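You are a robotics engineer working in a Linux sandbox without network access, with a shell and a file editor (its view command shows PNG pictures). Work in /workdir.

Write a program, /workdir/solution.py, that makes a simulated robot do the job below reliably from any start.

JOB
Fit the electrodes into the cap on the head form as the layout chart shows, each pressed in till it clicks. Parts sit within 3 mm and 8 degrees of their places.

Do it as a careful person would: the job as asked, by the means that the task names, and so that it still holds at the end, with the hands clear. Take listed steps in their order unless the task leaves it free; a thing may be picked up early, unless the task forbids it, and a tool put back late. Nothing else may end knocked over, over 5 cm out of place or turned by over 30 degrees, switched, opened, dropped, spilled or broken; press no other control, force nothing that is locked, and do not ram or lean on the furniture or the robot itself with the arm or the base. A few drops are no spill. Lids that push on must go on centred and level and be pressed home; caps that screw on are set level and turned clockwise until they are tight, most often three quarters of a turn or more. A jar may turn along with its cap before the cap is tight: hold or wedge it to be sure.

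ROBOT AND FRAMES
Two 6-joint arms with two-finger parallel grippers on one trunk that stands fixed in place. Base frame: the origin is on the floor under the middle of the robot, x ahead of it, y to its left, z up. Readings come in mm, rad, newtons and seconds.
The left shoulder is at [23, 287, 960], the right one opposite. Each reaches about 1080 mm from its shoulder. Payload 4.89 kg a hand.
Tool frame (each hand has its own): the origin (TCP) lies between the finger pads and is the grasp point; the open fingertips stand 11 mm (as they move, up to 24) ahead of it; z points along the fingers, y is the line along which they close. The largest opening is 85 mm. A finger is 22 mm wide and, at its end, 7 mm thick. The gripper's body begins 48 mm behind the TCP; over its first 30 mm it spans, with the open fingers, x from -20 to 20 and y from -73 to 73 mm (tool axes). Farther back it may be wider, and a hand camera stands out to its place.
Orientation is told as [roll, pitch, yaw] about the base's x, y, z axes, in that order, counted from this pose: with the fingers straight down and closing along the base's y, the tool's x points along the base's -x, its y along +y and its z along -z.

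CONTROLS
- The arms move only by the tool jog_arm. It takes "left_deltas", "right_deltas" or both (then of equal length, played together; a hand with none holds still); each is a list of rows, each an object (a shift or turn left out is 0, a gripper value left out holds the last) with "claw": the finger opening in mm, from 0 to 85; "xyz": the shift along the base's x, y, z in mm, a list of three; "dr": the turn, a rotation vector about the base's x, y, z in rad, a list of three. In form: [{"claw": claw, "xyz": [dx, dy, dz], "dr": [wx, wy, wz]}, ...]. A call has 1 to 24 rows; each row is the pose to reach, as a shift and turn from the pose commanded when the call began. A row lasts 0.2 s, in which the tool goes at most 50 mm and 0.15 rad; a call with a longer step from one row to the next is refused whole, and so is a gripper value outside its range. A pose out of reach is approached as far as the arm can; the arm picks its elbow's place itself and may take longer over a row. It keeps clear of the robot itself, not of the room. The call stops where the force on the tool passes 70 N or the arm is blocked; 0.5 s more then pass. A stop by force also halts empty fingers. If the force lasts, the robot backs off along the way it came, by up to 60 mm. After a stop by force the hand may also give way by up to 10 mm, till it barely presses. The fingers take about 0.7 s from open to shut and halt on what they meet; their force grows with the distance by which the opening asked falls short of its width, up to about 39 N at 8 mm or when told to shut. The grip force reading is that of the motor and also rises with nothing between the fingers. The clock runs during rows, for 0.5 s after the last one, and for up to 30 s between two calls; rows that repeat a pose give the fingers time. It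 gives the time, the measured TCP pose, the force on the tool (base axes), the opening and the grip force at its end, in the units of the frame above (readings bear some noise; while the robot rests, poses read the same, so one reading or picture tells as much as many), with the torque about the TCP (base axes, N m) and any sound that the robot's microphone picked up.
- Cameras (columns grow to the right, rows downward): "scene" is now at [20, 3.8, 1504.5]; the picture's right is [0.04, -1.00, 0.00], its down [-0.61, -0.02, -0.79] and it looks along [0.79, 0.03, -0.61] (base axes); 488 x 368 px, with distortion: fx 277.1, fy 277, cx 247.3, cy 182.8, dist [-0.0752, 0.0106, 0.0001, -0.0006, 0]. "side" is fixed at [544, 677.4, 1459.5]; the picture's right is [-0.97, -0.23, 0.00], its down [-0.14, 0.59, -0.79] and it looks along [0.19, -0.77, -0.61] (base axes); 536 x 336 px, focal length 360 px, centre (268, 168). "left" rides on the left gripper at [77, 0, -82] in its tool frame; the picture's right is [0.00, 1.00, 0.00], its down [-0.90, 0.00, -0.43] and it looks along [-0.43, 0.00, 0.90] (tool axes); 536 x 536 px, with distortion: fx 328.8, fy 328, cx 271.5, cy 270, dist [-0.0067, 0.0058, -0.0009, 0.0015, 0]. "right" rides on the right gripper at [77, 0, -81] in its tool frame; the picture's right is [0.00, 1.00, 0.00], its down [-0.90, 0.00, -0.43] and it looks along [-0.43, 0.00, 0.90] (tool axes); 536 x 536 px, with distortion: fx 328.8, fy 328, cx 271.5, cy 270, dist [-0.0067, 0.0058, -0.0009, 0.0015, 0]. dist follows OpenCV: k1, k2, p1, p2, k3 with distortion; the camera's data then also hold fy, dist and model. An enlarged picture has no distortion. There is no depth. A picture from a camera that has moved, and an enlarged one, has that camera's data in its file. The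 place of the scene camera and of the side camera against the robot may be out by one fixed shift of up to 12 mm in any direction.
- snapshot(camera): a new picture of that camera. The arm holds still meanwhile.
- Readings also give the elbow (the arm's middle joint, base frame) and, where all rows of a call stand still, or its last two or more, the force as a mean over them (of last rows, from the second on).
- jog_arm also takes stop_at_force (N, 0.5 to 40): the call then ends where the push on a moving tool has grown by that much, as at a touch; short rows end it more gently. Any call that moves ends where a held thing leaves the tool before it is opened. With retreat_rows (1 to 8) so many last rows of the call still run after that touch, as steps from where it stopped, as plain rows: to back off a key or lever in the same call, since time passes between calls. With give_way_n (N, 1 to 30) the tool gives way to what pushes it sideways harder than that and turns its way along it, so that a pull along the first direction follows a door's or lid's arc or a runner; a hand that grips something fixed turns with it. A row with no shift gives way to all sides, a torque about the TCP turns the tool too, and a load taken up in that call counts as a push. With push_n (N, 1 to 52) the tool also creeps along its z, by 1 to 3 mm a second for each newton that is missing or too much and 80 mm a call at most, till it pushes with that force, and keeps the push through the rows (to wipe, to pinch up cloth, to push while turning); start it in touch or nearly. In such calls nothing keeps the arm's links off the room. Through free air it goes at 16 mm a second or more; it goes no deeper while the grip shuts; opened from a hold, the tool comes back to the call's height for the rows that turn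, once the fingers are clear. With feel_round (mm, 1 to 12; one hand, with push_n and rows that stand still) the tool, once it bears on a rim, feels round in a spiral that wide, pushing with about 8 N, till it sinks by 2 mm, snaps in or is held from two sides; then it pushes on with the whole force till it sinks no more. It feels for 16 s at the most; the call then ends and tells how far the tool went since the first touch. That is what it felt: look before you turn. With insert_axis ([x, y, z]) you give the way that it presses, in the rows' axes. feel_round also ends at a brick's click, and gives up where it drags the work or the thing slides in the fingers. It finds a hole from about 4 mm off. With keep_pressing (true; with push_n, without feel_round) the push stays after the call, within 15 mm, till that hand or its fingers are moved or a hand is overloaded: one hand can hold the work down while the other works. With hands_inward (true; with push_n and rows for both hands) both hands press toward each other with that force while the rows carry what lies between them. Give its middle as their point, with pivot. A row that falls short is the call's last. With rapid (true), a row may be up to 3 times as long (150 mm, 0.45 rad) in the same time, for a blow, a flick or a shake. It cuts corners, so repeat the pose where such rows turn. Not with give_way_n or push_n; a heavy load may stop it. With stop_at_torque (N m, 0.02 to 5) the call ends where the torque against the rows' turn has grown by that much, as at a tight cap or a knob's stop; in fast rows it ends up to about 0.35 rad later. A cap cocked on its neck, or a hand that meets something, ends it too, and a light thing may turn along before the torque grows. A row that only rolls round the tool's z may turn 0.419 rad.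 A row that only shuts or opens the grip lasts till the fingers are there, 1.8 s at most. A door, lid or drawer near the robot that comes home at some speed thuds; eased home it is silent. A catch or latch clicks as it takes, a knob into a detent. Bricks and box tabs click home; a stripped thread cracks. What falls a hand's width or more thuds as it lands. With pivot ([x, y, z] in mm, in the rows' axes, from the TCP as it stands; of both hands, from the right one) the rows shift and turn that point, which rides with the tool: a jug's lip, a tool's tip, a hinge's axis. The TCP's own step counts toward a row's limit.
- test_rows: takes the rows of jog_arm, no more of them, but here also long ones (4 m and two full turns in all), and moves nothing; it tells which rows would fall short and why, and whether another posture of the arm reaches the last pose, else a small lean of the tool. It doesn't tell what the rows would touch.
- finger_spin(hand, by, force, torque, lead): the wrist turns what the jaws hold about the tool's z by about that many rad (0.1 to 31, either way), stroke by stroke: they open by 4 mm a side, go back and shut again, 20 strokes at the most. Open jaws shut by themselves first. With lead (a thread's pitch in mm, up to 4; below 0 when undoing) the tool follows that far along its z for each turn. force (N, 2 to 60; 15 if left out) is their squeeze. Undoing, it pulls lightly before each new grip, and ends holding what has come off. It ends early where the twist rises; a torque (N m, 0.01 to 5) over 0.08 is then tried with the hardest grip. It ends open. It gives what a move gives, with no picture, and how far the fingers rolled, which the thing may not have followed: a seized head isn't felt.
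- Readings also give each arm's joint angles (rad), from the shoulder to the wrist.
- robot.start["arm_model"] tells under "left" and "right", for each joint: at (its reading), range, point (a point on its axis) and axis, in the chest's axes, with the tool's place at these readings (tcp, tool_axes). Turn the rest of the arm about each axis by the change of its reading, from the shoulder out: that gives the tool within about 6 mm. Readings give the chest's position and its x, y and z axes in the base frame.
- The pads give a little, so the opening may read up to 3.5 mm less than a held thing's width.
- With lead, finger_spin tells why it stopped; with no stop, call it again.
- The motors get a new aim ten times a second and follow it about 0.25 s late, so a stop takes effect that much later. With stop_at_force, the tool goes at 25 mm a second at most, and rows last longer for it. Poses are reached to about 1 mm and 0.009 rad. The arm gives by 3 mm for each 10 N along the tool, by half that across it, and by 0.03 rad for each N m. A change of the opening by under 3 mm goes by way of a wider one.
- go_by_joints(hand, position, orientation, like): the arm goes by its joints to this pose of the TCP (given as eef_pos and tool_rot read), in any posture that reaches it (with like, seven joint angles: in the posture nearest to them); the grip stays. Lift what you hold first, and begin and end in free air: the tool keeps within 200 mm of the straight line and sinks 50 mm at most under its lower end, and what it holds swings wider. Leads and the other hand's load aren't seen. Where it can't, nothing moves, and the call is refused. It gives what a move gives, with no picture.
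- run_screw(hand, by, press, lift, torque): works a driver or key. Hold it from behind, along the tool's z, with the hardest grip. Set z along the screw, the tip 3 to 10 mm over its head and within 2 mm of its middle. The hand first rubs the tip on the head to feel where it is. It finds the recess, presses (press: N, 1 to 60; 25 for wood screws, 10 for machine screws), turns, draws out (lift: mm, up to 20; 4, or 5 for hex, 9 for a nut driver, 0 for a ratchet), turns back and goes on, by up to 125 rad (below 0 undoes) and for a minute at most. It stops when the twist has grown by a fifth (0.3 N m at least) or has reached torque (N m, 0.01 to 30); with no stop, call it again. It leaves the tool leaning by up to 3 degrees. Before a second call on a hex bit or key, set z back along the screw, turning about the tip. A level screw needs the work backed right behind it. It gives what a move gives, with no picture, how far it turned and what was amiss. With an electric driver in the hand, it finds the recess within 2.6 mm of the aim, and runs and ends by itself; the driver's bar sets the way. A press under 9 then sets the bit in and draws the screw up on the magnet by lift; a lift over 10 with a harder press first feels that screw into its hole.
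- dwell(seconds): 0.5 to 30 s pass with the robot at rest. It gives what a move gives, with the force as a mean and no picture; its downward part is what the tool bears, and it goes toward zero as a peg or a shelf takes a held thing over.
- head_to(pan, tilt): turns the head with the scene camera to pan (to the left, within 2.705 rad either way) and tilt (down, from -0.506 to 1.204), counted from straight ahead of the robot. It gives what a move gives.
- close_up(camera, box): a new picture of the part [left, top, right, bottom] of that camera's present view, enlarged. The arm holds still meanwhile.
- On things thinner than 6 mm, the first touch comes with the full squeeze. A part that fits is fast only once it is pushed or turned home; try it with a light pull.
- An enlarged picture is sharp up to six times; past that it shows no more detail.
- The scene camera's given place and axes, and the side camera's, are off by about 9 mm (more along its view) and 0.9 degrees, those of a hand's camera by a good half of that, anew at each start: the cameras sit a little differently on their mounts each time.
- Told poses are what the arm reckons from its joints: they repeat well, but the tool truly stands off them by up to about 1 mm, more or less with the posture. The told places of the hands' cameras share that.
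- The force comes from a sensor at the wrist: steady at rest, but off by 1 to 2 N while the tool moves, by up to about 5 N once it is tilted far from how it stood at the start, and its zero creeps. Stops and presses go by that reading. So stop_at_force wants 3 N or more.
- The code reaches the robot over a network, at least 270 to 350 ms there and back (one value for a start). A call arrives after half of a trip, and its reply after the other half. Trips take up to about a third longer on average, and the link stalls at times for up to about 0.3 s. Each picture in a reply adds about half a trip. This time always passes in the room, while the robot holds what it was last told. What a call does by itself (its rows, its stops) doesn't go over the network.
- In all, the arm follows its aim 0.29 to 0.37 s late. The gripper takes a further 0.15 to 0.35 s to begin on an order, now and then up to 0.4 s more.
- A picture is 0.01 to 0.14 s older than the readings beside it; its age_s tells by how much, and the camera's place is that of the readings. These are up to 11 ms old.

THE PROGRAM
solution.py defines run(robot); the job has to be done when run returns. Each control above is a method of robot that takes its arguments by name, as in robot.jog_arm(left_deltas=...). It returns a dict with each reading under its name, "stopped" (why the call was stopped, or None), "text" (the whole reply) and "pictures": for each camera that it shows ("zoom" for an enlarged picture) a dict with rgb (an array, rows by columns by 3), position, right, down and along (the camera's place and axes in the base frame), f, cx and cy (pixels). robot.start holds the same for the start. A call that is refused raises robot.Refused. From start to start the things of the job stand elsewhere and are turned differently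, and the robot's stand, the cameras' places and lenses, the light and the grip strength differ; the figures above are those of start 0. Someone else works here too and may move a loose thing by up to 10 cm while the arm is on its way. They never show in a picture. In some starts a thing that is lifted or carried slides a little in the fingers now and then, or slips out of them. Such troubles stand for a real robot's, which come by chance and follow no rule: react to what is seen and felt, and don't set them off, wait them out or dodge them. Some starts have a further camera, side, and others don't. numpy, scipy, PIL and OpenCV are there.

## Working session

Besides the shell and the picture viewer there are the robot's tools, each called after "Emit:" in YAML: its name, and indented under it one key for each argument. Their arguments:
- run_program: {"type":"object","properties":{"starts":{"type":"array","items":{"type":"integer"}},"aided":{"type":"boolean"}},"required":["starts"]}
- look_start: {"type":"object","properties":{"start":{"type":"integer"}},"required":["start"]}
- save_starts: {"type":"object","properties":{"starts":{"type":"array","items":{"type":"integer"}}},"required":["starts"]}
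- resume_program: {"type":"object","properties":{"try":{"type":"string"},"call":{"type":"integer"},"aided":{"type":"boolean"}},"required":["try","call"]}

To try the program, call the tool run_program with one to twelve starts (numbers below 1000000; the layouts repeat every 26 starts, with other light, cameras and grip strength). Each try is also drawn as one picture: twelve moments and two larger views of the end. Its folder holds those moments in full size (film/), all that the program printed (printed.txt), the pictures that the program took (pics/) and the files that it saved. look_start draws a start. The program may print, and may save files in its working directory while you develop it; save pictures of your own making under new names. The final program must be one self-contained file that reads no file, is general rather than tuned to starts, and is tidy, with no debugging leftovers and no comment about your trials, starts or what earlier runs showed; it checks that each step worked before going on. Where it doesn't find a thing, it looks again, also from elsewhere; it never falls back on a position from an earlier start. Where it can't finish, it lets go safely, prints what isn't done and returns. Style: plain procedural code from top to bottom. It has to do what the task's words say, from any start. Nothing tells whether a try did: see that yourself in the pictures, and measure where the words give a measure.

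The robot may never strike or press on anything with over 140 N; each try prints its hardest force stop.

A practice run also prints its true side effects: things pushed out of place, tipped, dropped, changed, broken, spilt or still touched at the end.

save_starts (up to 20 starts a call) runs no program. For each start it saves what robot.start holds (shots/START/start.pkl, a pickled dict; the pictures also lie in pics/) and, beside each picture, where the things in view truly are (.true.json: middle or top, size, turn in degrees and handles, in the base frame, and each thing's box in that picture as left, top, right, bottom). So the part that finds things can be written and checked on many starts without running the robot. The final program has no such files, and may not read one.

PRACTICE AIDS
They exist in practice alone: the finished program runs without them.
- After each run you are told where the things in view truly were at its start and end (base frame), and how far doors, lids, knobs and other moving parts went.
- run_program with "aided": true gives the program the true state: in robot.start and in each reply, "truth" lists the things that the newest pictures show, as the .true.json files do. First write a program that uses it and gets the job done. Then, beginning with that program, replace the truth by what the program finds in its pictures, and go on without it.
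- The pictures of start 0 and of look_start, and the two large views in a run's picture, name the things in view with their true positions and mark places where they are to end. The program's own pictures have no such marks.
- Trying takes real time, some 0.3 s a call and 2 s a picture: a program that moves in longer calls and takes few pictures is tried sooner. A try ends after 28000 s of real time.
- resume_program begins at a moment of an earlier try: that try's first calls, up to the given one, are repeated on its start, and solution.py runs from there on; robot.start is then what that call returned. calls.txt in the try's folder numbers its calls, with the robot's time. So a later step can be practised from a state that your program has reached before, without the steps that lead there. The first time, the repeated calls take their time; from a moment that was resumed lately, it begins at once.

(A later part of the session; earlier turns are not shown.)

```bash
cd /workdir && cat src/d_act.py && cat src/dbg.py && cat tmp/build.sh && cat tmp/ed.py
```

```text
# ---------------------------------------------------------------- handling

def force_on(world, hand):
    return np.array(world["reading"][f"{hand}_force"], float)


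def holds(world, hand, grip):
    """Whether the shut fingers stand as far apart as an electrode in this grip would keep them."""
    return 14.0 < world["reading"][f"{hand}_grip_width"] < grip["opening"] - 9.5


def press(world, hand, direction, distance, force, zero):
    """Creep along a direction, yielding sideways, till a holder clicks or the push reaches a force."""
    clicks = world["clicks"]
    while distance > 0:
        load = force_on(world, hand) - zero
        push = -load @ direction
        note("press", distance, push, norm(load + push * direction))
        if push >= (min(force, 5) if world["clicks"] > clicks else force):
            break
        step = np.clip((force - push) * GIVE_ALONG, 1.0, 2.0)
        aside = 0.7 * GIVE_ACROSS * (load + push * direction)
        distance -= step
        if not shift(world, hand, step * direction + aside / max(norm(aside), 1)):
            break


def ease_off(world, hand, zero):
    """Let the arm relax, so that it doesn't spring aside when the fingers open."""
    for _ in range(4):
        load, along = force_on(world, hand) - zero, world["pose"][hand][1][:, 2]
        if norm(load) < 2.0:
            break
        shift(world, hand, 0.8 * (GIVE_ACROSS * load + (GIVE_ALONG - GIVE_ACROSS) * (load @ along) * along))


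def back_out(world, hand, normal=None):
    position, rotation = world["pose"][hand]
    far, middle, _ = way_in(position, rotation, normal)
    stops = ((position + middle) / 2, middle, (middle + far) / 2, far, far)
    return follow(world, hand, [(stop, rotation) for stop in stops])


def let_go(world, hand, grip, normal=None):
    """Open the fingers and leave by the way in."""
    set_fingers(world, hand, grip["opening"])
    world["held"][hand] = None
    back_out(world, hand, normal)


def go_before(world, hand, position, rotation, normal=None):
    """Travel to the far end of the way in to a pose."""
    return travel(world, hand, to_postures(hand, way_in(position, rotation, normal)[0], rotation)[0])


def forget_table(world):
    """Something has moved: all of the table may have to be looked at again, the foot plate too."""
    plate = to_base(world["head"], round_about(UP, 12) * [68, 60, 0] - HEAD_HEIGHT * UP)
    world["unseen"] = [*plate, *table_points(world, 650, 50)]


def inspect(world, hand, one, tries):
    """Measure how an electrode rests, from above and if in doubt from a second side; or None."""
    distances = (210, 270, 340, 420)
    facing = unit(UP + 0.3 * min(tries, 1) * round_about(UP, 5)[2 * tries % 5])
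    if not go_and_see(world, hand, one["centre"], distances, facing):
        return None
    scan_table(world, look(world, hand))
    alike = [new for new in world["loose"] if new["colour"] == one["colour"]]
    centre = min((new["centre"] for new in alike), key=lambda new: norm(new - one["centre"]), default=None)
    if centre is None or norm(centre - one["centre"]) > 30:
        forget_table(world)
        return None
    first = sight(look(world, hand, centre, 40), one["colour"], centre)
    pose = measure_standing(world, first) if first and not tries else None
    if first and not pose and go_and_see(world, hand, centre, distances, UP, [first["pose"][0]]):
        second = sight(look(world, hand, centre, 40), one["colour"], centre)
        pose = second and measure_anyhow(world, [first, second])
    return pose and {"colour": one["colour"], "centre": pose[0], "axis": pose[1]}


def pick(world, one, plan):
    """Grip an electrode and lift it. False, with the fingers open and clear, if that fails."""
    hand, grip, rotation = plan["hand"], plan["grip"], plan["rotation"]
    position = one["centre"] - rotation @ grip["centre"]
    if not take_turn(world, hand):
        return False
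    if world["opening"][hand] != grip["opening"]:
        set_fingers(world, hand, grip["opening"])
    if not go_before(world, hand, position, rotation):
        return False
    view = look(world, hand, one["centre"], 55)
    scan_table(world, view)
    seen = sight(view, one["colour"], one["centre"])
    note("before", seen and outline_errors(seen, one["centre"], one["axis"])[::8])
    if seen is None or np.median(abs(outline_errors(seen, one["centre"], one["axis"]))) > 1.5:
        scan_table(world, look(world, hand))
        forget_table(world)
        return False
    way = way_in(position, rotation)
    if not np.isfinite(way_costs(world, hand, way, rotation[None], grip["opening"], None, one["centre"])[0]):
        return False
    if all(move_straight(world, hand, stop, rotation, step=step, stop_at_force=8)
           for stop, step in zip(way[1:], (5, 3))):
        tool = read_pose(world["reading"], hand)
        set_fingers(world, hand, 0)
        note("gripped", world["reading"][f"{hand}_grip_width"], force_on(world, hand), to_local(tool, one["centre"]) - grip["centre"])
        if holds(world, hand, grip):
            world["loose"] = [other for other in world["loose"] if norm(other["centre"] - one["centre"]) > 15]
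            world["held"][hand] = {**grip, "colour": one["colour"],
                                   "centre": to_local(tool, one["centre"]) * [1, 0, 1],
                                   "axis": unit(rotation @ grip["axis"] @ tool[1] * [1, 0, 1])}
            back_out(world, hand)
            return True
    let_go(world, hand, grip)
    return False


def bring(world, hand, centre, axis, site=None):
    """Carry the held electrode before a place. False if there is no way or it was lost on it."""
    held = world["held"][hand]
    costs, rotations = approaches(world, hand, [held], centre, axis, site)
    position = centre - rotations[0] @ held["centre"]
    return (np.isfinite(costs[0]) and go_before(world, hand, position, rotations[0], None if site is None else axis)
            and holds(world, hand, held))


def aligned(world, hand, centre, axis):
    """The tool's pose, turned as little as may be, that has the held electrode at a pose."""
    held, rotation = world["held"][hand], world["pose"][hand][1]
    rotation = turn_between(rotation @ held["axis"], axis) @ rotation
    return centre - rotation @ held["centre"], rotation


def set_down(world, hand, centre, axis):
    """Lower the held electrode till it touches the table, and let go. True if it is down."""
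    held = world["held"][hand]
    if not bring(world, hand, centre, axis):
        return False
    position, rotation = aligned(world, hand, centre, axis)
    if not move_straight(world, hand, position + 18 * UP, rotation, step=12, rest=2):
        back_out(world, hand)
        return False
    zero = force_on(world, hand)
    if move_straight(world, hand, position + 3 * UP, rotation, step=2, stop_at_force=4):
        press(world, hand, -UP, 6, 1.5, zero)
    ease_off(world, hand, zero)
    let_go(world, hand, held)
    world["loose"].append({"colour": held["colour"], "centre": centre, "axis": UP})
    return True


def insert(world, hand, site):
    """Press the held electrode into a holder till it clicks, and let go. False if it didn't click."""
    held, (centre, normal) = world["held"][hand], seat(world["head"], site)
    if not bring(world, hand, centre, normal, site):
        return False
    slide = measure_slide(world, hand)
    if norm(slide) > 0.7:
        held["centre"] = held["centre"] + slide
    if norm(slide) > 4:
        return False
    position, rotation = aligned(world, hand, centre, normal)
    zero, clicks = force_on(world, hand), world["clicks"]
    if move_straight(world, hand, position + 9 * normal, rotation, step=3, stop_at_force=6):
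        press(world, hand, -normal, 17, 16, zero)
    if world["clicks"] <= clicks and holds(world, hand, held):
        ease_off(world, hand, zero)
        follow(world, hand, [world["pose"][hand]] * 3, push_n=16, feel_round=5, insert_axis=(-normal).tolist())
        note("feel", world["reading"]["text"].split("head pan")[-1])
        world["pose"][hand] = read_pose(world["reading"], hand)
    note("short", (read_pose(world["reading"], hand)[0] - position) @ normal, world["clicks"] - clicks)
    if world["clicks"] <= clicks:
        back_out(world, hand, normal)
        return False
    ease_off(world, hand, zero + 4 * normal)
    let_go(world, hand, held, normal)
    world["fitted"].append(site)
    return True


def give_up_hold(world, hand):
    """Lower the held electrode till something is touched, and let go."""
    shift(world, hand, (world["table"] - world["pose"][hand][0][2]) * UP, step=5, stop_at_force=5)
    let_go(world, hand, world["held"][hand])


def deliver(world, one, plan):
    """Take the held electrode where the plan says; failing that, back to where it came from."""
    hand, held = plan["hand"], world["held"][plan["hand"]]
    for attempt in range(5):
        if not holds(world, hand, held):
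            note("LOST")
            world["held"][hand] = None
            set_fingers(world, hand, OPEN)
            forget_table(world)
            return False
        if attempt == 0:
            if insert(world, hand, plan["site"]) if "site" in plan else set_down(world, hand, *plan["rest"]):
                return True
        elif set_down(world, hand, one["centre"], plan["rotation"] @ plan["grip"]["axis"]):
            return False
    give_up_hold(world, hand)
    forget_table(world)
    return False


def handle(world, one, hand, to_holders, tries):
    """Take one loose electrode a step further: into its holder, or to a better place."""
    one = inspect(world, hand, one, tries)
    plan = one and plan_move(world, one, to_holders, tries > 0)
    note("PLAN", one and one["colour"], plan and (plan["hand"], round(np.degrees(np.arctan2(plan["grip"]["axis"][0], -plan["grip"]["axis"][2]))), plan["grip"]["opening"], round(float(plan["cost"]), 1), NAMES[plan["site"]] if "site" in plan else plan["rest"][0].round().tolist()))
    return bool(plan) and pick(world, one, plan) and deliver(world, one, plan)


def press_home(world, site):
    """Press on a fitted electrode's top with shut fingers."""
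    ways = [(*approaches(world, hand, [SHUT_FINGERS], *seat(head, site), site), hand)
            for hand, head in world["head_for"].items()]
    costs, rotations, hand = min(ways, key=lambda way: way[0][0])
    centre, normal = seat(world["head_for"][hand], site)
    position = centre - rotations[0] @ SHUT_FINGERS["centre"]
    if np.isfinite(costs[0]) and take_turn(world, hand) and go_before(world, hand, position, rotations[0], normal):
        set_fingers(world, hand, 0)
        zero = force_on(world, hand)
        move_straight(world, hand, position + 6 * normal, rotations[0], step=3, stop_at_force=5)
        press(world, hand, -normal, 14, 16, zero)
        back_out(world, hand, normal)
        set_fingers(world, hand, OPEN)


def check_cap(world):
    """Look at the cap, and strike off any holder that doesn't show its electrode."""
    hand = world["active"]
    if not go_and_see(world, hand, world["head"][0] + 45 * UP, (250, 320)):
        return
    look(world, hand)
    view = look(world, hand, world["head"][0], 120)
    for site in list(world["fitted"]):
        centre, normal = seat(world["head"], site)
        spots = project(view, centre + 4 * normal + 5 * round_about(normal, 12))
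        note("check", NAMES[site], sample(view["masks"][world["layout"][site]], spots).mean())
        if sample(view["masks"][world["layout"][site]], spots).mean() < 0.4:
            world["fitted"].remove(site)
            forget_table(world)


# ---------------------------------------------------------------- the job

def new_world(robot):
    cameras = ("scene", *SIDE)
    return {"robot": robot, "reading": robot.start, "clicks": 0, "active": "left", "tight": False,
            "pose": {hand: read_pose(robot.start, hand) for hand in SIDE},
            "opening": dict.fromkeys(SIDE, 85.0), "held": dict.fromkeys(SIDE),
            "mount": {camera: np.zeros(6) for camera in cameras},
            "gain": {camera: np.ones(3, np.float32) for camera in cameras}, "wide": {},
            "table": NOMINAL_TABLE, "head": None, "head_for": {}, "chart": None,
            "free": np.zeros(MAP_SHAPE, bool), "room": np.zeros(MAP_SHAPE), "unseen": [],
            "layout": {}, "fitted": [], "loose": []}


def get_ready(world):
    """Find the head form, calibrate the hands and read the chart. Tells what is amiss, if anything."""
    for hand in SIDE:
        park(world, hand)
        set_fingers(world, hand, OPEN)
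    if not find_head(world):
        return "the head form was not found"
    if not place_chart(world):
        return "the layout chart was not found"
    for hand in ("right", "left") * 2:
        if hand not in world["head_for"]:
            calibrate(world, hand)
    if not world["head_for"]:
        return "no hand could measure the cap's holders"
    if not read_chart(world):
        return "the layout chart could not be read"
    return None


def fit_all(world):
    """Handle the electrodes one by one, those that have given trouble last, and seek missing ones."""
    failures, searches = [], 0
    forget_table(world)
    for _ in range(150):
        if not open_sites(world):
            check_cap(world)
            if not open_sites(world):
                break
        wanted = [one for one in world["loose"] if open_sites(world, one["colour"])]
        tries = [sum(norm(one["centre"] - place) < 20 for place in failures) for one in wanted]
        missing = any(len(open_sites(world, colour)) > sum(one["colour"] == colour for one in wanted)
                      for colour in COLOURS)
        if wanted and min(tries) < (2 if missing and world["unseen"] else 5):
            world["tight"] = min(tries) > 1
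            one, hand, to_holders = choose_next(world, [one for one, count in zip(wanted, tries) if count == min(tries)])
            if not handle(world, one, hand, to_holders, min(tries)):
                failures.append(one["centre"])
        elif world["unseen"]:
            search_table(world)
        elif searches < 1:
            searches += 1
            forget_table(world)
        else:
            break
    for site in world["fitted"][::-1]:
        if world["clicks"] < len(world["fitted"]):
            press_home(world, site)


def run(robot):
    world = new_world(robot)
    try:
        trouble = get_ready(world)
        if trouble is None:
            fit_all(world)
    except robot.Refused as refusal:
        trouble = f"the robot refused a call ({refusal})"
    for hand in SIDE:
        if world["held"][hand]:
            give_up_hold(world, hand)
        park(world, hand)
    if trouble:
        print(f"Not done: {trouble}.")
    for site in open_sites(world):
        print(f"Not done: no {world['layout'][site]} electrode is in {NAMES[site]}.")
    silent = len(world["fitted"]) - world["clicks"]
    if silent > 0:
        print(f"Not sure: {silent} of the fitted electrodes were not heard to click.")
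    elif not (trouble or open_sites(world)):
        print(f"All {len(world['fitted'])} electrodes are fitted and have clicked.")


# ---- development only
import pickle, time, traceback
LOG, NOTES = [], []
def note(*a):
    f=lambda x: np.array2string(np.asarray(x),precision=2,suppress_small=True,separator=',') if isinstance(x,(np.ndarray,float,np.floating)) else str(x)
    NOTES.append('%d '%len(LOG)+' '.join(f(x) for x in a))
class Recorder:
    def __init__(s,r): s.r=r; s.start=r.start; s.Refused=r.Refused; s.world=None
    def __getattr__(s,name):
        def f(**kw):
            r=getattr(s.r,name)(**kw)
            e={k:v for k,v in r.items() if k!='pictures'}; e['call']=name; e['args']=kw
            e['pics']={c:{**p,'rgb':None} for c,p in r.get('pictures',{}).items()}
            if s.world: e['world']=pickle.dumps({k:v for k,v in s.world.items() if k not in('robot','reading','wide','free','room')})
            LOG.append(e)
            if r.get('stopped') or r.get('heard') or 'out of reach' in r['text']: note('   >>',name,r.get('stopped'),r.get('heard'),[l for l in r['text'].split('\n') if 'out of reach' in l])
            return r
        return f
_run,_new=run,new_world
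def new_world(robot):
    robot.world=_new(robot); return robot.world
def run(robot):
    rec=Recorder(robot); t=time.time(); c=time.process_time()
    try: _run(rec)
    except Exception:
        note(traceback.format_exc()); raise
    finally:
        note('real',time.time()-t,'cpu',time.process_time()-c)
        pickle.dump(LOG,open('log.pkl','wb')); open('notes.txt','w').write('\n'.join(NOTES)+'\n')
        if rec.world: pickle.dump({k:v for k,v in rec.world.items() if k not in('robot','wide')},open('world.pkl','wb'))
cd /workdir; cat src/a_model.py src/b_see.py src/c_plan.py src/d_act.py "$@" src/dbg.py > solution.py; python3 -c "import ast;ast.parse(open('solution.py').read())"
def sub(path, old, new):
    s=open(path).read(); assert s.count(old)==1,(path,old[:60],s.count(old)); open(path,'w').write(s.replace(old,new))
def block(path, start, end, new):
    s=open(path).read(); i=s.index(start); j=s.index(end,i) if end else len(s); open(path,'w').write(s[:i]+new+s[j:])
A,B,C,D='src/a_model.py','src/b_see.py','src/c_plan.py','src/d_act.py'
```

```bash
cd /workdir && sed -n 1,330p src/b_see.py
```

```text
# ---------------------------------------------------------------- pictures
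# A view is a picture without distortion, with its camera's pose, focal length and centre.

def project(view, points):
    local = to_local(view["pose"], points)
    return view["centre"] + view["f"] * local[..., :2] / np.maximum(local[..., 2:], 1.0)


def pixel_rays(view, pixels):
    flat = (pixels - view["centre"]) / view["f"]
    return unit(np.concatenate([flat, np.ones_like(flat[..., :1])], -1) @ view["pose"][1].T)


def at_height(view, pixels, height):
    rays, origin = pixel_rays(view, pixels), view["pose"][0]
    return origin + rays * (height - origin[2:]) / np.minimum(rays[..., 2:], -1e-3)


def pixels_per_mm(view, point):
    return view["f"] / max(to_local(view["pose"], point)[2], 1.0)


def sample(image, pixels, outside=0.0):
    return map_coordinates(image.astype(np.float32), [pixels[..., 1], pixels[..., 0]],
                           order=1, cval=outside)


def colour_masks(image):
    hue, saturation, value = cv2.split(cv2.cvtColor(cv2.GaussianBlur(image, (0, 0), 0.7),
                                                    cv2.COLOR_RGB2HSV))
    hue = (hue + 60) % 360 - 60
    vivid = saturation * value > 0.05
    return {name: vivid & (hue > low) & (hue <= high) & (saturation > least) & (saturation <= most)
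            for name, (low, high, least, most) in {**COLOURS, "wood": WOOD}.items()}


def mounted(told, mount):
    return to_base(told, mount[:3]), told[1] @ turn(mount[3:])


def hand_camera(world, hand):
    """The pose that a hand's camera has now."""
    tool = world["pose"][hand]
    return mounted((to_base(tool, CAMERA_PLACE), tool[1] @ CAMERA_AXES), world["mount"][hand])


def make_view(world, camera, picture):
    image = picture["rgb"].astype(np.float32) / 255
    if picture.get("dist") is not None:
        lens = np.array([[picture["f"], 0, picture["cx"]], [0, picture["f"], picture["cy"]], [0, 0, 1]])
        real = lens.copy()
        real[1, 1] = picture.get("fy", picture["f"])
        image = cv2.undistort(image, real, np.array(picture["dist"], float), None, lens)
    axes = np.array([picture["right"], picture["down"], picture["along"]], float).T
    told = np.array(picture["position"], float), Rotation.from_matrix(axes).as_matrix()
    return {"camera": camera, "image": image * world["gain"][camera], "told": told,
            "pose": mounted(told, world["mount"][camera]), "f": picture["f"],
            "centre": np.array([picture["cx"], picture["cy"]], float)}


def table_points(world, reach, step):
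    """A grid on the table top round the head form."""
    steps = np.arange(-reach, reach + 1, step)
    points = to_base(world["head"], np.stack(np.meshgrid(steps, steps, [-HEAD_HEIGHT]), -1).reshape(-1, 3))
    return points[(norm(points[:, :2] - world["head"][0][:2]) <= reach)
                  & (head_distance(world, points + 12 * UP) > 8) & (chart_distance(world, points) > 0)]


def balance(world, view):
    """Set a camera's colour gains so that the wood round the head form has its usual tint."""
    pixels = project(view, table_points(world, 300, 10))
    colours = np.stack([sample(view["image"][..., channel], pixels) for channel in range(3)], -1)
    hue, saturation, value = cv2.cvtColor(colours[None], cv2.COLOR_RGB2HSV)[0].T
    wood = (hue > 8) & (hue < 60) & (saturation > 0.15) & (value > 0.25) & (value < 0.97)
    if wood.sum() > 60:
        wood &= saturation > 0.75 * np.percentile(saturation[wood], 75)
        tint = np.median(colours[wood] / colours[wood][:, 1:2], 0)
        gain = (WOOD_TINT / tint).astype(np.float32)
        world["gain"][view["camera"]] = world["gain"][view["camera"]] * gain
        view["image"] = view["image"] * gain


def look(world, camera, target=None, radius=None):
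    """Take a picture; with a target, an enlarged one of the given radius round it."""
    if target is None:
        view = make_view(world, camera, world["robot"].snapshot(camera=camera)["pictures"][camera])
        if world["head"] is not None:
            balance(world, view)
        world["wide"][camera] = view
    else:
        wide = dict(world["wide"][camera])
        if camera in SIDE:
            wide["pose"] = hand_camera(world, camera)
        size = np.array(wide["image"].shape[1::-1])
        half = np.clip(radius * pixels_per_mm(wide, target), size[1] / 12, size[1] / 2) * size / size[1]
        middle = np.clip(project(wide, target), half, size - half)
        box = [int(round(edge)) for edge in np.r_[middle - half, middle + half]]
        picture = world["robot"].close_up(camera=camera, box=box)["pictures"]["zoom"]
        view = make_view(world, camera, picture)
    if camera in SIDE:
        rotation = view["told"][1] @ CAMERA_AXES.T
        world["pose"][camera] = view["told"][0] - rotation @ CAMERA_PLACE, rotation
    view["grey"] = view["image"].mean(2)
    view["masks"] = colour_masks(view["image"])
    return view


def blobs(view):
    """The coloured patches in a view, as (colour, middle pixel, area in pixels)."""
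    found = []
    for colour in COLOURS:
        mask = cv2.morphologyEx(view["masks"][colour].astype(np.uint8), cv2.MORPH_OPEN, np.ones((3, 3)))
        _, _, stats, middles = cv2.connectedComponentsWithStats(mask)
        found += [(colour, middle, area) for middle, area in zip(middles[1:], stats[1:, 4])]
    return found


def find_edges(image, pixels, normals, reach):
    """Where the image falls most steeply along each normal, and by how much."""
    steps = np.arange(-reach - 1, reach + 1.01, 0.25)
    profile = sample(image, pixels[:, None] + normals[:, None] * steps[:, None], np.nan)
    fall, steps = np.nan_to_num(profile[:, :-8] - profile[:, 8:]), steps[4:-4]
    peak, height = fall.argmax(1), fall.max(1)
    weight = np.maximum(fall - 0.6 * height[:, None], 0) * (abs(steps - steps[peak, None]) < 2)
    offset = weight @ steps / np.maximum(weight.sum(1), 1e-9)
    inside = (peak > 0) & (peak < len(steps) - 1)
    return pixels + normals * offset[:, None], height * inside


def sight_margin(world, eyes, targets, balls=()):
    """By how much straight lines pass the head form, the chart and any further spheres."""
    eyes, targets = np.atleast_2d(eyes, targets)
    points = targets + (eyes - targets) * np.linspace(0.0, 1.0, 40)[:, None, None]
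    margin = np.minimum(head_distance(world, points), chart_distance(world, points)).min(0)
    for centre, radius in holder_balls(world) + list(balls):
        margin = np.minimum(margin, norm(np.cross(centre - eyes, unit(targets - eyes))) - radius - 3)
    return margin


def viewpoints(world, hand, target, distances, max_slant):
    """Reachable, clear postures whose camera looks down at a target; with costs and camera places."""
    slants = [slant for slant in (0.2, 0.4, 0.6, 0.8, 1.0) if slant <= max_slant]
    sights = np.vstack([-UP] + [np.sin(slant) * round_about(UP, 12) - np.cos(slant) * UP
                                for slant in slants])
    eyes, rotations = [], []
    for ray in (unit(np.array([-0.15, 0, 1])), unit(np.array([-0.45, 0, 1]))):
        for spin in np.arange(-4, 4) * np.pi / 4:
            level = turn(spin * UP) @ FINGERS_DOWN
            for distance in distances:
                eyes.append(target - distance * sights)
                rotations.append(turn_between(level @ ray, sights) @ level)
    eyes, rotations = np.vstack(eyes), np.vstack(rotations)
    postures = to_postures(hand, eyes - rotations @ CAMERA_PLACE, rotations)
    usable = np.isfinite(strain(postures))
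    if usable.any():
        usable[usable] = np.minimum(*clearance(world, hand, postures[usable], OPEN)) > 25
    return postures[usable], strain(postures[usable]), eyes[usable]


def go_and_see(world, hand, targets, distances, facing=UP, earlier=()):
    """Bring a hand's camera squarely before some points, but well away from its earlier places."""
    middle = np.atleast_2d(targets).mean(0)
    if not take_turn(world, hand):
        return False
    postures, costs, eyes = viewpoints(world, hand, middle, distances, 1.0)
    if not len(postures):
        return False
    spin = to_postures(hand, *world["pose"][hand])[0, 5]
    costs += 8 * np.arccos(np.clip(unit(eyes - middle) @ facing, -1, 1)) + norm(eyes - middle) / 100
    costs += 0.3 * abs(postures[:, 5] - spin)
    margin = np.min([sight_margin(world, eyes, target) for target in np.atleast_2d(targets)], 0)
    costs += 2 * np.clip(10 - margin, 0, 20)
    for eye in earlier:
        costs += 80 * np.maximum(unit(eyes - middle) @ unit(eye - middle) - 0.85, 0)
    return any(travel(world, hand, postures[index]) for index in np.argsort(costs)[:3])


def hands_for(world, point):
    """The calibrated hands, the one that is nearer to a point first."""
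    return sorted(world["head_for"], key=lambda hand: norm(point - shoulder(hand)))


# ---------------------------------------------------------------- the head form

def level_pose(position, yaw):
    return np.array(position, float), turn(yaw * UP)


def yaw_of(pose):
    return np.arctan2(pose[1][1, 0], pose[1][0, 0])


def match_head(view, head, reach):
    """Draw the head form at a pose, and find the shift at which the drawing fits the picture."""
    ring = round_about(UP, 16)
    ball = np.vstack([ring * np.cos(angle) + UP * np.sin(angle) for angle in np.linspace(-1.4, 1.4, 11)])
    shapes = [(FACE[0] + ball * FACE[1] * 0.92, 0.6), (CAP[0] + ball[80:] * CAP[1], 0.15)]
    eye = to_local(head, view["pose"][0])
    for site in np.argsort(-norm(HOLDERS - eye)):
        top, normal = HOLDERS[site], NORMALS[site]
        ring, facing = round_about(normal, 16), unit(eye - top) @ normal
        rim = top + RIM_RADIUS * ring
        if facing > -0.3:
            shapes.append((np.vstack([rim, rim - HOLDER_LENGTH * normal]), 0.5))
        if facing > 0:
            shapes += [(rim, 0.75), (top - CHAMFER * normal + BORE_RADIUS * ring, 0.2)]
    shapes = [(project(view, to_base(head, points)), shade) for points, shade in shapes]
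    pixels = np.vstack([outline for outline, _ in shapes])
    size = np.array(view["grey"].shape[::-1])
    low = np.maximum(np.floor(pixels.min(0)), 0).astype(int)
    high = np.minimum(np.ceil(pixels.max(0)), size).astype(int)
    if (high - low).min() < 0.6 * np.ptp(pixels, axis=0).min():
        return -1.0, np.zeros(2)
    drawing = np.zeros((high - low)[::-1] * 2, np.float32)
    for outline, shade in shapes:
        corners = np.rint(((outline - low) * 2 + 0.5) * 16).astype(np.int32)
        cv2.fillConvexPoly(drawing, cv2.convexHull(corners), shade, cv2.LINE_8, 4)
    mask = cv2.resize(np.float32(drawing > 0), None, fx=0.5, fy=0.5, interpolation=cv2.INTER_AREA) > 0.9
    drawing = cv2.resize(np.where(drawing > 0, drawing, np.float32(0.45)), None, fx=0.5, fy=0.5,
                         interpolation=cv2.INTER_AREA)
    scale = pixels_per_mm(view, head[0])
    pad = int(reach * scale) + 1
    window = np.pad(view["grey"], pad, mode="edge")[low[1]:high[1] + 2 * pad, low[0]:high[0] + 2 * pad]
    window, drawing = (cv2.GaussianBlur(image, (0, 0), max(1.2 * scale, 0.7))
                       - cv2.GaussianBlur(image, (0, 0), 12 * scale) for image in (window, drawing))
    window += np.random.default_rng(0).normal(0, 0.01, window.shape).astype(np.float32)
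    scores = cv2.matchTemplate(window, drawing, cv2.TM_CCOEFF_NORMED, mask=np.float32(mask))
    _, score, _, best = cv2.minMaxLoc(np.nan_to_num(scores, posinf=-1, neginf=-1))
    return score, np.array(best, float) - pad


def search_head(view, guesses, reach):
    """Match each guessed pose, and give the (score, pose) that result, the best first."""
    results = []
    for head in guesses:
        score, offset = match_head(view, head, reach)
        results.append((score, (at_height(view, project(view, head[0]) + offset, head[0][2]), head[1])))
    return sorted(results, key=lambda result: -result[0])


def fit_holders(view, head):
    """Fit the head's pose to the edges of the holders' rims and bores; with the share that fits."""
    eye = to_local(head, view["pose"][0])
    points, outward, signs = [], [], []
    for top, normal in zip(HOLDERS, NORMALS):
        if unit(eye - top) @ normal > 0.45:
            ring = round_about(normal, 32)
            far = ring[ring @ unit(eye - top) < 0.05]
            points += [top + RIM_RADIUS * far, top - CHAMFER * normal + BORE_RADIUS * ring]
            outward += [np.cross(normal, far), np.cross(normal, ring)]
            signs += [1] * len(far) + [-1] * len(ring)
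    if not points:
        return head, 0.0
    points, tangents = np.vstack(points), np.vstack(outward) * np.array(signs)[:, None]
    grey, scale = cv2.GaussianBlur(view["grey"], (0, 0), 0.8), pixels_per_mm(view, head[0])

    def moved(change):
        return head[0] + change[:3], turn(change[3:] / 60) @ head[1]

    def misfit(change):
        return ((project(view, to_base(moved(change), points[good])) - edges[good]) * normals[good]).sum(1)

    change = np.zeros(6)
    for reach in (3, 2, 1.5, 1, 0.6):
        pixels = project(view, to_base(moved(change), points))
        along = unit(project(view, to_base(moved(change), points + 0.1 * tangents)) - pixels)
        normals = np.c_[-along[:, 1], along[:, 0]]
        edges, strength = find_edges(grey, pixels, normals, max(reach * scale, 2.0))
        good = strength > 0.25 * np.percentile(strength, 80)
        if good.sum() < 20:
            return head, 0.0
        change = least_squares(lambda x: np.r_[misfit(x), 0.1 * x], change, loss="cauchy", f_scale=0.5).x
    shown = sample(np.ones_like(grey), pixels) > 0
    return moved(change), (abs(misfit(change)) < max(0.2 * scale, 0.5)).sum() / max(shown.sum(), 1)


def find_head(world):
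    """Find the head form with the scene camera, turning it to either side if need be."""
    height = NOMINAL_TABLE + HEAD_HEIGHT
    for aim in (None, (0.0, 0.7), (0.6, 0.7), (-0.6, 0.7)):
        if aim:
            world["robot"].head_to(pan=aim[0], tilt=aim[1])
        guesses = [level_pose((x, y, height), np.arctan2(y, x) + yaw) for x in range(500, 1200, 160)
                   for y in range(-560, 561, 160) for yaw in (-0.9, -0.45, 0, 0.45, 0.9)]
        matches, tried = search_head(look(world, "scene"), guesses, 90), []
        for _, (place, _) in matches:
            if len(tried) == 4 or any(norm(place - other) < 120 for other in tried):
                continue
            tried.append(place)
            view = look(world, "scene", place - 70 * UP, 160)
            facing = np.arctan2(place[1], place[0])
            guesses = [level_pose(place, facing + yaw) for yaw in np.arange(-1.4, 1.41, 0.07)]
            score, head = search_head(view, guesses, 60)[0]
            note("scene head", score, head[0], yaw_of(head))
            if score > 0.4:
                world["head"] = head
                return True
    return False


def calibrate(world, hand):
    """Look at the cap from several sides, and solve for the camera's mount and the head's pose."""
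    if not take_turn(world, hand):
        return False
    postures, costs, eyes = viewpoints(world, hand, world["head"][0] - 15 * UP, (210, 270, 340), 0.6)
    if not len(postures):
        return False
    rotations, lines = from_postures(hand, postures)[1], eyes - world["head"][0]
    traits = np.c_[2 * rotations[:, :, 2], rotations[:, :, 0]]
    costs = 0.1 * costs + norm(lines) / 400
    novelty = 4 * unit(lines) @ UP + norm(lines) / 250 + rotations[:, 2, 0] - abs(postures[:, 5])
    seen = []
    for _ in range(10):
        index = np.argmax(novelty - costs)
        difference = norm(traits - traits[index])
        costs[difference < 0.2] += 2
        if not travel(world, hand, postures[index]):
            continue
        if not seen:
            look(world, hand)
        view = look(world, hand, world["head"][0] - 15 * UP, 100 if seen else 140)
        head = world["head"]
        for reach, yaws in ((60, np.arange(-0.2, 0.21, 0.05)), (25, [-0.03, 0, 0.03]))[bool(seen):]:
            score, head = search_head(view, [level_pose(head[0], yaw_of(head) + yaw) for yaw in yaws], reach)[0]
        head, share = fit_holders(view, head)
        note("calib", hand, score, share, head[0], yaw_of(head))
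        if share < 0.5:
            continue
```

```bash
cd /workdir && sed -n 330,620p src/b_see.py
```

```text
            continue
        if not seen and not world["head_for"]:
            world["chart"] = world["chart"][0] + (head[0] - world["head"][0]) * [1, 1, 0], world["chart"][1]
            world["head"] = level_pose(head[0], yaw_of(head))
        novelty = np.minimum(novelty, difference) if seen else difference
        seen.append((view["told"], to_local(view["pose"], to_base(head, HOLDERS))))
        if len(seen) == 6:
            break
    if len(seen) < 4:
        return False

    def misfit(values):
        holders = to_base(level_pose(values[6:9], values[9]), HOLDERS)
        errors = [to_base(mounted(told, values[:6]), points) - holders for told, points in seen]
        return np.r_[np.ravel(errors), values[:6] * [0.1, 0.1, 0.1, 30, 30, 30]]

    result = least_squares(misfit, np.r_[np.zeros(6), world["head"][0], yaw_of(world["head"])], x_scale="jac")
    note("mount", hand, result.x[:3], result.x[3:6] * 100, result.x[6:], np.sqrt(np.mean(result.fun ** 2)))
    if np.sqrt(np.mean(result.fun ** 2)) > 1.0:
        return False
    world["mount"][hand] = result.x[:6]
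    world["head"] = world["head_for"][hand] = level_pose(result.x[6:9], result.x[9])
    world["table"] = result.x[8] - HEAD_HEIGHT
    return True


# ---------------------------------------------------------------- the chart

def chart_axes(yaws):
    return turn(np.multiply.outer(yaws, UP)) @ turn((CHART_LEAN - np.pi / 2) * LEFT)


def find_chart(world, view):
    """The chart's pose that puts its discs on coloured patches and the gaps between them on paper."""
    coloured = np.any([view["masks"][colour] for colour in COLOURS], 0)
    coloured = cv2.morphologyEx(coloured.astype(np.uint8), cv2.MORPH_CLOSE, np.ones((3, 3)))
    spots = (DISCS[:, None] + 14 * round_about(UP, 6)).reshape(-1, 3)
    gaps = np.array([(row, col, 0) for row in np.arange(-2.5, 3) for col in np.arange(-2.5, 3)])
    gaps = gaps * np.r_[CHART_PITCH, 0]
    not_paper = coloured | view["masks"]["wood"]
    axes = chart_axes(yaw_of(world["head"]) + np.arange(-0.9, 0.91, 0.05))
    patches = [pixel for _, pixel, area in blobs(view) if area > 0.15 * (40 * view["f"] / 1300) ** 2]
    best = (0.0, None)
    for pixel in patches:
        for disc in DISCS:
            anchor = at_height(view, pixel, world["table"] + CHART_HEIGHT + disc[0] * np.cos(CHART_LEAN))
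            if norm(anchor - world["head"][0]) < 650:
                origins = anchor - axes @ disc
                on, off = (project(view, origins[:, None] + points @ axes.transpose(0, 2, 1))
                           for points in (spots, gaps))
                scores = sample(coloured, on).sum(1) / 6 - sample(not_paper, off).sum(1)
                if scores.max() > best[0]:
                    best = scores.max(), (origins[scores.argmax()], axes[scores.argmax()])
    return best


def refine_chart(view, chart):
    """Shift and turn the chart on the table till its discs cover the coloured patches best."""
    coloured = np.float32(np.any([view["masks"][colour] for colour in COLOURS], 0))
    coloured = cv2.GaussianBlur(coloured, (0, 0), 1.5 * pixels_per_mm(view, chart[0]))
    inside, outside = ((DISCS[:, None] + radius * round_about(UP, 16)).reshape(-1, 3) for radius in (17, 23))

    def moved(change):
        return chart[0] + np.r_[change[:2], 0], turn(change[2] / 100 * UP) @ chart[1]

    def mismatch(change):
        on, off = (sample(coloured, project(view, to_base(moved(change), ring))) for ring in (inside, outside))
        return off.sum() - on.sum()

    simplex = np.vstack([np.zeros(3), 6 * np.eye(3)])
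    return moved(minimize(mismatch, simplex[0], method="Nelder-Mead",
                          options={"initial_simplex": simplex, "xatol": 0.2, "fatol": 0.05}).x)


def read_discs(world, view):
    """Note the colour of each disc that shows plainly; None for a white one, which stays empty."""
    chart = world["chart"]
    paper = np.percentile(sample(view["grey"], project(view, to_base(chart, DISCS + [0, 23.5, 0]))), 75)
    in_sight = sight_margin(world, view["pose"][0], to_base(chart, DISCS + 20 * UP)) > 12
    for site in np.flatnonzero(in_sight):
        rim = project(view, to_base(chart, DISCS[site] + 16 * round_about(UP, 24)))
        letters = project(view, to_base(chart, DISCS[site] + np.mgrid[-6:7, -10:11, 0:1].reshape(3, -1).T))
        shares = {colour: sample(view["masks"][colour], rim).mean() for colour in COLOURS}
        colour = max(shares, key=shares.get)
        ground = np.percentile(sample(view["grey"], rim), 30)
        ink = np.percentile(sample(view["grey"], letters), 8)
        if shares[colour] > 0.6:
            world["layout"][site] = colour
        elif sum(shares.values()) < 0.1 and ground > 0.7 * paper and 0 < ink < 0.7 * ground:
            world["layout"][site] = None


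def place_chart(world):
    """Find roughly where the chart stands, so that the arms can keep clear of it."""
    for aim in (None, (0.3, 0.6), (-0.3, 0.6), (0.8, 0.6)):
        if aim:
            world["robot"].head_to(pan=aim[0], tilt=aim[1])
        score, chart = find_chart(world, look(world, "scene"))
        guess = chart[0] if score > 3 else to_base(world["head"], np.array([250.0, 100.0, -90.0]))
        view = look(world, "scene", guess, 220 if score > 3 else 400)
        score, chart = find_chart(world, view)
        if score > 4:
            world["chart"] = refine_chart(view, chart)
            note("chart", score, world["chart"][0], to_local(world["head"], world["chart"][0]))
            return True
    return False


def read_chart(world):
    """Read every disc of the chart with a hand's camera, from several sides if need be."""
    earlier = []
    for hand in (hands_for(world, world["chart"][0]) * 6)[:6]:
        unread = [site for site in range(len(SITES)) if site not in world["layout"]]
        discs = to_base(world["chart"], DISCS[unread] + 20 * UP)
        if go_and_see(world, hand, discs, (330, 420, 520), world["chart"][1][:, 2], earlier):
            wide = look(world, hand)
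            view = look(world, hand, world["chart"][0], 190)
            score, chart = find_chart(world, view)
            if score > 4:
                world["chart"] = refine_chart(view, chart)
                read_discs(world, view)
                scan_table(world, wide)
                note("chart", score, world["chart"][0], to_local(world["head"], world["chart"][0]), len(world["layout"]))
            if len(world["layout"]) == len(SITES):
                return True
            earlier.append(view["pose"][0])
    return False


# ---------------------------------------------------------------- the table and the electrodes

def open_pixels(world, view):
    """Where a hand's camera sees past the head form, the chart and its own fingers to the table."""
    hand, (rows, columns) = view["camera"], view["grey"].shape
    grid = np.stack(np.meshgrid(np.linspace(0, columns, 2 * 60 + 1)[1::2],
                                np.linspace(0, rows, 2 * 60 + 1)[1::2]), -1).reshape(-1, 2)
    points = at_height(view, grid - 0.5, world["table"] + 18)
    fingers = [(to_base(world["pose"][hand], sphere[:3]), sphere[3])
               for sphere in tool_spheres(world["opening"][hand]) if sphere[2] > -70]
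    margin = sight_margin(world, view["pose"][0], points, fingers)
    margin = np.minimum(margin, 650 - norm(points - view["pose"][0]))
    return cv2.resize(np.float32(np.clip(margin, -20, 20)).reshape(60, 60), (columns, rows)) > 1


def map_table(world, view, clear):
    """Mark as free each cell through which bare wood is seen, at the height of the racks."""
    wood = cv2.morphologyEx(np.uint8(view["masks"]["wood"] & clear), cv2.MORPH_OPEN, np.ones((3, 3)))
    _, labels, stats, middles = cv2.connectedComponentsWithStats(1 - wood)
    ranges = to_local(view["pose"], at_height(view, middles, world["table"]))[:, 2]
    small = stats[:, 4] * (ranges / view["f"]) ** 2 < 900
    small &= ~np.isin(np.arange(len(small)), np.r_[labels[[0, -1]].ravel(), labels[:, [0, -1]].ravel()])
    cells = np.moveaxis(np.indices(MAP_SHAPE), 0, -1) * MAP_CELL + MAP_CORNER
    cells = np.dstack([cells, np.full(MAP_SHAPE, world["table"] + RACK_HEIGHT)])
    world["free"] |= sample((wood > 0) | small[labels], project(view, cells)) > 0.99
    world["free"] |= (abs(to_local(world["head"], cells)[..., :2]) < FOOT_PLATE + 14).all(-1)
    world["room"] = np.maximum(distance_transform_edt(world["free"]) - 0.5, 0) * MAP_CELL


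def scan_table(world, view):
    """Bring the map and the list of loose electrodes up to date with a hand camera's view."""
    clear = open_pixels(world, view)
    map_table(world, view, clear)
    depth = distance_transform_edt(np.pad(clear, 1))[1:-1, 1:-1]

    def plainly_seen(point, margin):
        return sample(depth, project(view, point[None]))[0] > margin * pixels_per_mm(view, point)

    seen = []
    for colour, pixel, area in blobs(view):
        centre = at_height(view, pixel, world["table"] + 17)
        size = area / pixels_per_mm(view, centre) ** 2
        nearby = map_cells(centre + np.vstack([radius * round_about(UP, 12) for radius in (25, 60)]))
        if 90 < size < 900 and plainly_seen(centre, 2) and world["free"][nearby].mean() > 0.2:
            seen.append({"colour": colour, "centre": centre, "axis": UP})
    world["loose"] = seen + [one for one in world["loose"] if not plainly_seen(one["centre"], 12)
                             and all(norm(one["centre"] - new["centre"]) > 18 for new in seen)]
    world["unseen"] = [point for point in world["unseen"] if not plainly_seen(point + 17 * UP, 12)]


def search_table(world):
    """Look at the part of the table that is nearest to the head form and not yet seen."""
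    points = np.array(world["unseen"])
    nearest = points[norm(points - world["head"][0]).argmin()]
    target = points[norm(points - nearest) < 160].mean(0) / 2 + nearest / 2 + 17 * UP
    for hand in hands_for(world, target):
        if go_and_see(world, hand, [target, nearest + 17 * UP], (340, 420)):
            scan_table(world, look(world, hand))
            break
    world["unseen"] = [point for point in world["unseen"] if norm(point - nearest) > 30]
    note("search", to_local(world["head"], target)[:2], len(world["unseen"]), "".join(sorted(one["colour"][0] for one in world["loose"])))


def sight(view, colour, near):
    """A view with the patch of a colour that is nearest to a point, and its outline; or None."""
    scale = pixels_per_mm(view, near)
    mask = cv2.morphologyEx(np.uint8(view["masks"][colour]), cv2.MORPH_OPEN, np.ones((3, 3)))
    _, labels, stats, middles = cv2.connectedComponentsWithStats(mask)
    distances = np.where(stats[:, 4] > 60 * scale ** 2, norm(middles - project(view, near)) / scale, np.inf)
    distances[0] = np.inf
    if distances.min() > 18:
        return None
    core = labels == distances.argmin()
    away = distance_transform_edt(~core) / scale
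    image = cv2.GaussianBlur(view["image"], (0, 0), 1.0)
    tint = image / (image.sum(2, keepdims=True) + 0.02)
    around = (away > 3) & (away < 5)
    likeness = tint @ (np.median(tint[core], 0) - np.median(tint[around], 0))
    shaded = (away < 3) & (likeness > 0.25 * np.median(likeness[core]) + 0.75 * np.percentile(likeness[around], 92))
    labels = cv2.connectedComponents(cv2.morphologyEx(np.uint8(core | shaded), cv2.MORPH_OPEN, np.ones((5, 5))))[1]
    patch = labels == np.bincount(labels[core]).argmax()
    return {**view, "patch": patch, "outline": (np.argwhere(patch)[:, ::-1] @ DIRECTIONS.T).max(0) + 0.3}


def outline_errors(seen, centre, axis):
    """How far, in mm, an electrode at some pose would reach past an outline in each direction."""
    ring = round_about(axis, 40)
    points = np.vstack([centre + along * axis + radius * ring for along, radius in BODY_PROFILE])
    return ((project(seen, points) @ DIRECTIONS.T).max(0) - seen["outline"]) / pixels_per_mm(seen, centre)


def fit_pose(sightings, centre, axis, level=False):
    """The misfit, centre and axis that match some outlines best; if level, at the same height and tilt."""
    freedom = np.array([1, 1, 0, 0, 0, 0.1] if level else [1, 1, 1, 0.1, 0.1, 0.1])

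    def pose(change):
        return centre + (change * freedom)[:3], turn((change * freedom)[3:]) @ axis

    def errors(change):
        return np.concatenate([change / 300] + [outline_errors(seen, *pose(change)) for seen in sightings])

    result = least_squares(errors, np.zeros(6), loss="soft_l1", f_scale=0.1, max_nfev=60)
    return np.minimum(abs(result.fun[6:]), 1).mean(), *pose(result.x)


def pin_evidence(seen, centre, axis):
    """How much a view tells for the pin being at the lower end of an axis, and not at the upper."""
    toward = unit(seen["pose"][0] - centre)
    if abs(axis @ toward) > 0.55:
        facing = np.sign(axis @ toward)
        face = centre + facing * BODY_HALF * axis + 2.5 * round_about(axis, 8)
        return facing * (2 * sample(seen["patch"], project(seen, face)).mean() - 1)
    contrasts = []
    for way in (-axis, axis):
        points = (centre + np.linspace(14.5, 17, 4)[:, None, None] * way
                  + np.linspace(-7, 7, 29)[:, None] * unit(np.cross(axis, toward)))
        profile = np.stack([sample(seen["image"][..., channel], project(seen, points)).mean(0)
                            for channel in range(3)], -1)
        contrasts.append(norm(profile[2:] - profile[:-2]).sum() / max(profile.mean(), 0.01))
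    return (contrasts[0] - contrasts[1]) / max(sum(contrasts), 0.01)


def middle_of(seen, height):
    return at_height(seen, 2 * seen["outline"] @ DIRECTIONS / len(DIRECTIONS), height)


def measure_standing(world, seen):
    """The centre and axis of an electrode that plainly stands on the table; else None."""
    error, centre, axis = fit_pose([seen], middle_of(seen, world["table"] + rest_height(UP)), UP, True)
    note("standing", error, centre, pin_evidence(seen, centre, axis))
    return (centre, axis) if error < 0.2 and pin_evidence(seen, centre, axis) > 0 else None


def measure_anyhow(world, sightings):
    """The centre and axis of an electrode that rests in any way, from two views; or None."""
    start = middle_of(sightings[0], world["table"] + 15)
    error, centre, axis = min((fit_pose(sightings, start, axis) for axis in (UP, *round_about(UP, 8)[:4])),
                              key=lambda fit: fit[0])
    note("anyhow", error, centre - world["table"] * UP, axis, [round(float(pin_evidence(seen, centre, axis)), 2) for seen in sightings])
    if sum(pin_evidence(seen, centre, axis) for seen in sightings) < 0:
        axis = -axis
    if abs(axis[2]) > 0.96:
        axis = np.sign(axis[2]) * UP
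    elif abs(axis[2]) < 0.2:
        axis = unit(axis * [1, 1, 0])
    if centre[2] < world["table"] + rest_height(axis) + 3:
        centre = middle_of(sightings[0], world["table"] + rest_height(axis))
        _, centre, axis = fit_pose(sightings[:1], centre, axis, True)
    return (centre, axis) if error < 0.6 else None


def measure_slide(world, hand):
    """How far the held electrode has slid across the line of sight, in the tool's frame."""
    held, tool = world["held"][hand], world["pose"][hand]
    centre = to_base(tool, held["centre"])
    seen = sight(look(world, hand, centre, 35), held["colour"], centre)
    if seen is None:
        return np.zeros(3)
    errors = outline_errors(seen, centre, tool[1] @ held["axis"])
    upper, lower = (np.median(errors[side * DIRECTIONS[:, 1] > 0.9]) for side in (-1, 1))
    note("slide", upper, -lower)
    return np.median([0, upper, -lower]) * unit(np.cross(held["centre"] - CAMERA_PLACE, LEFT))
```

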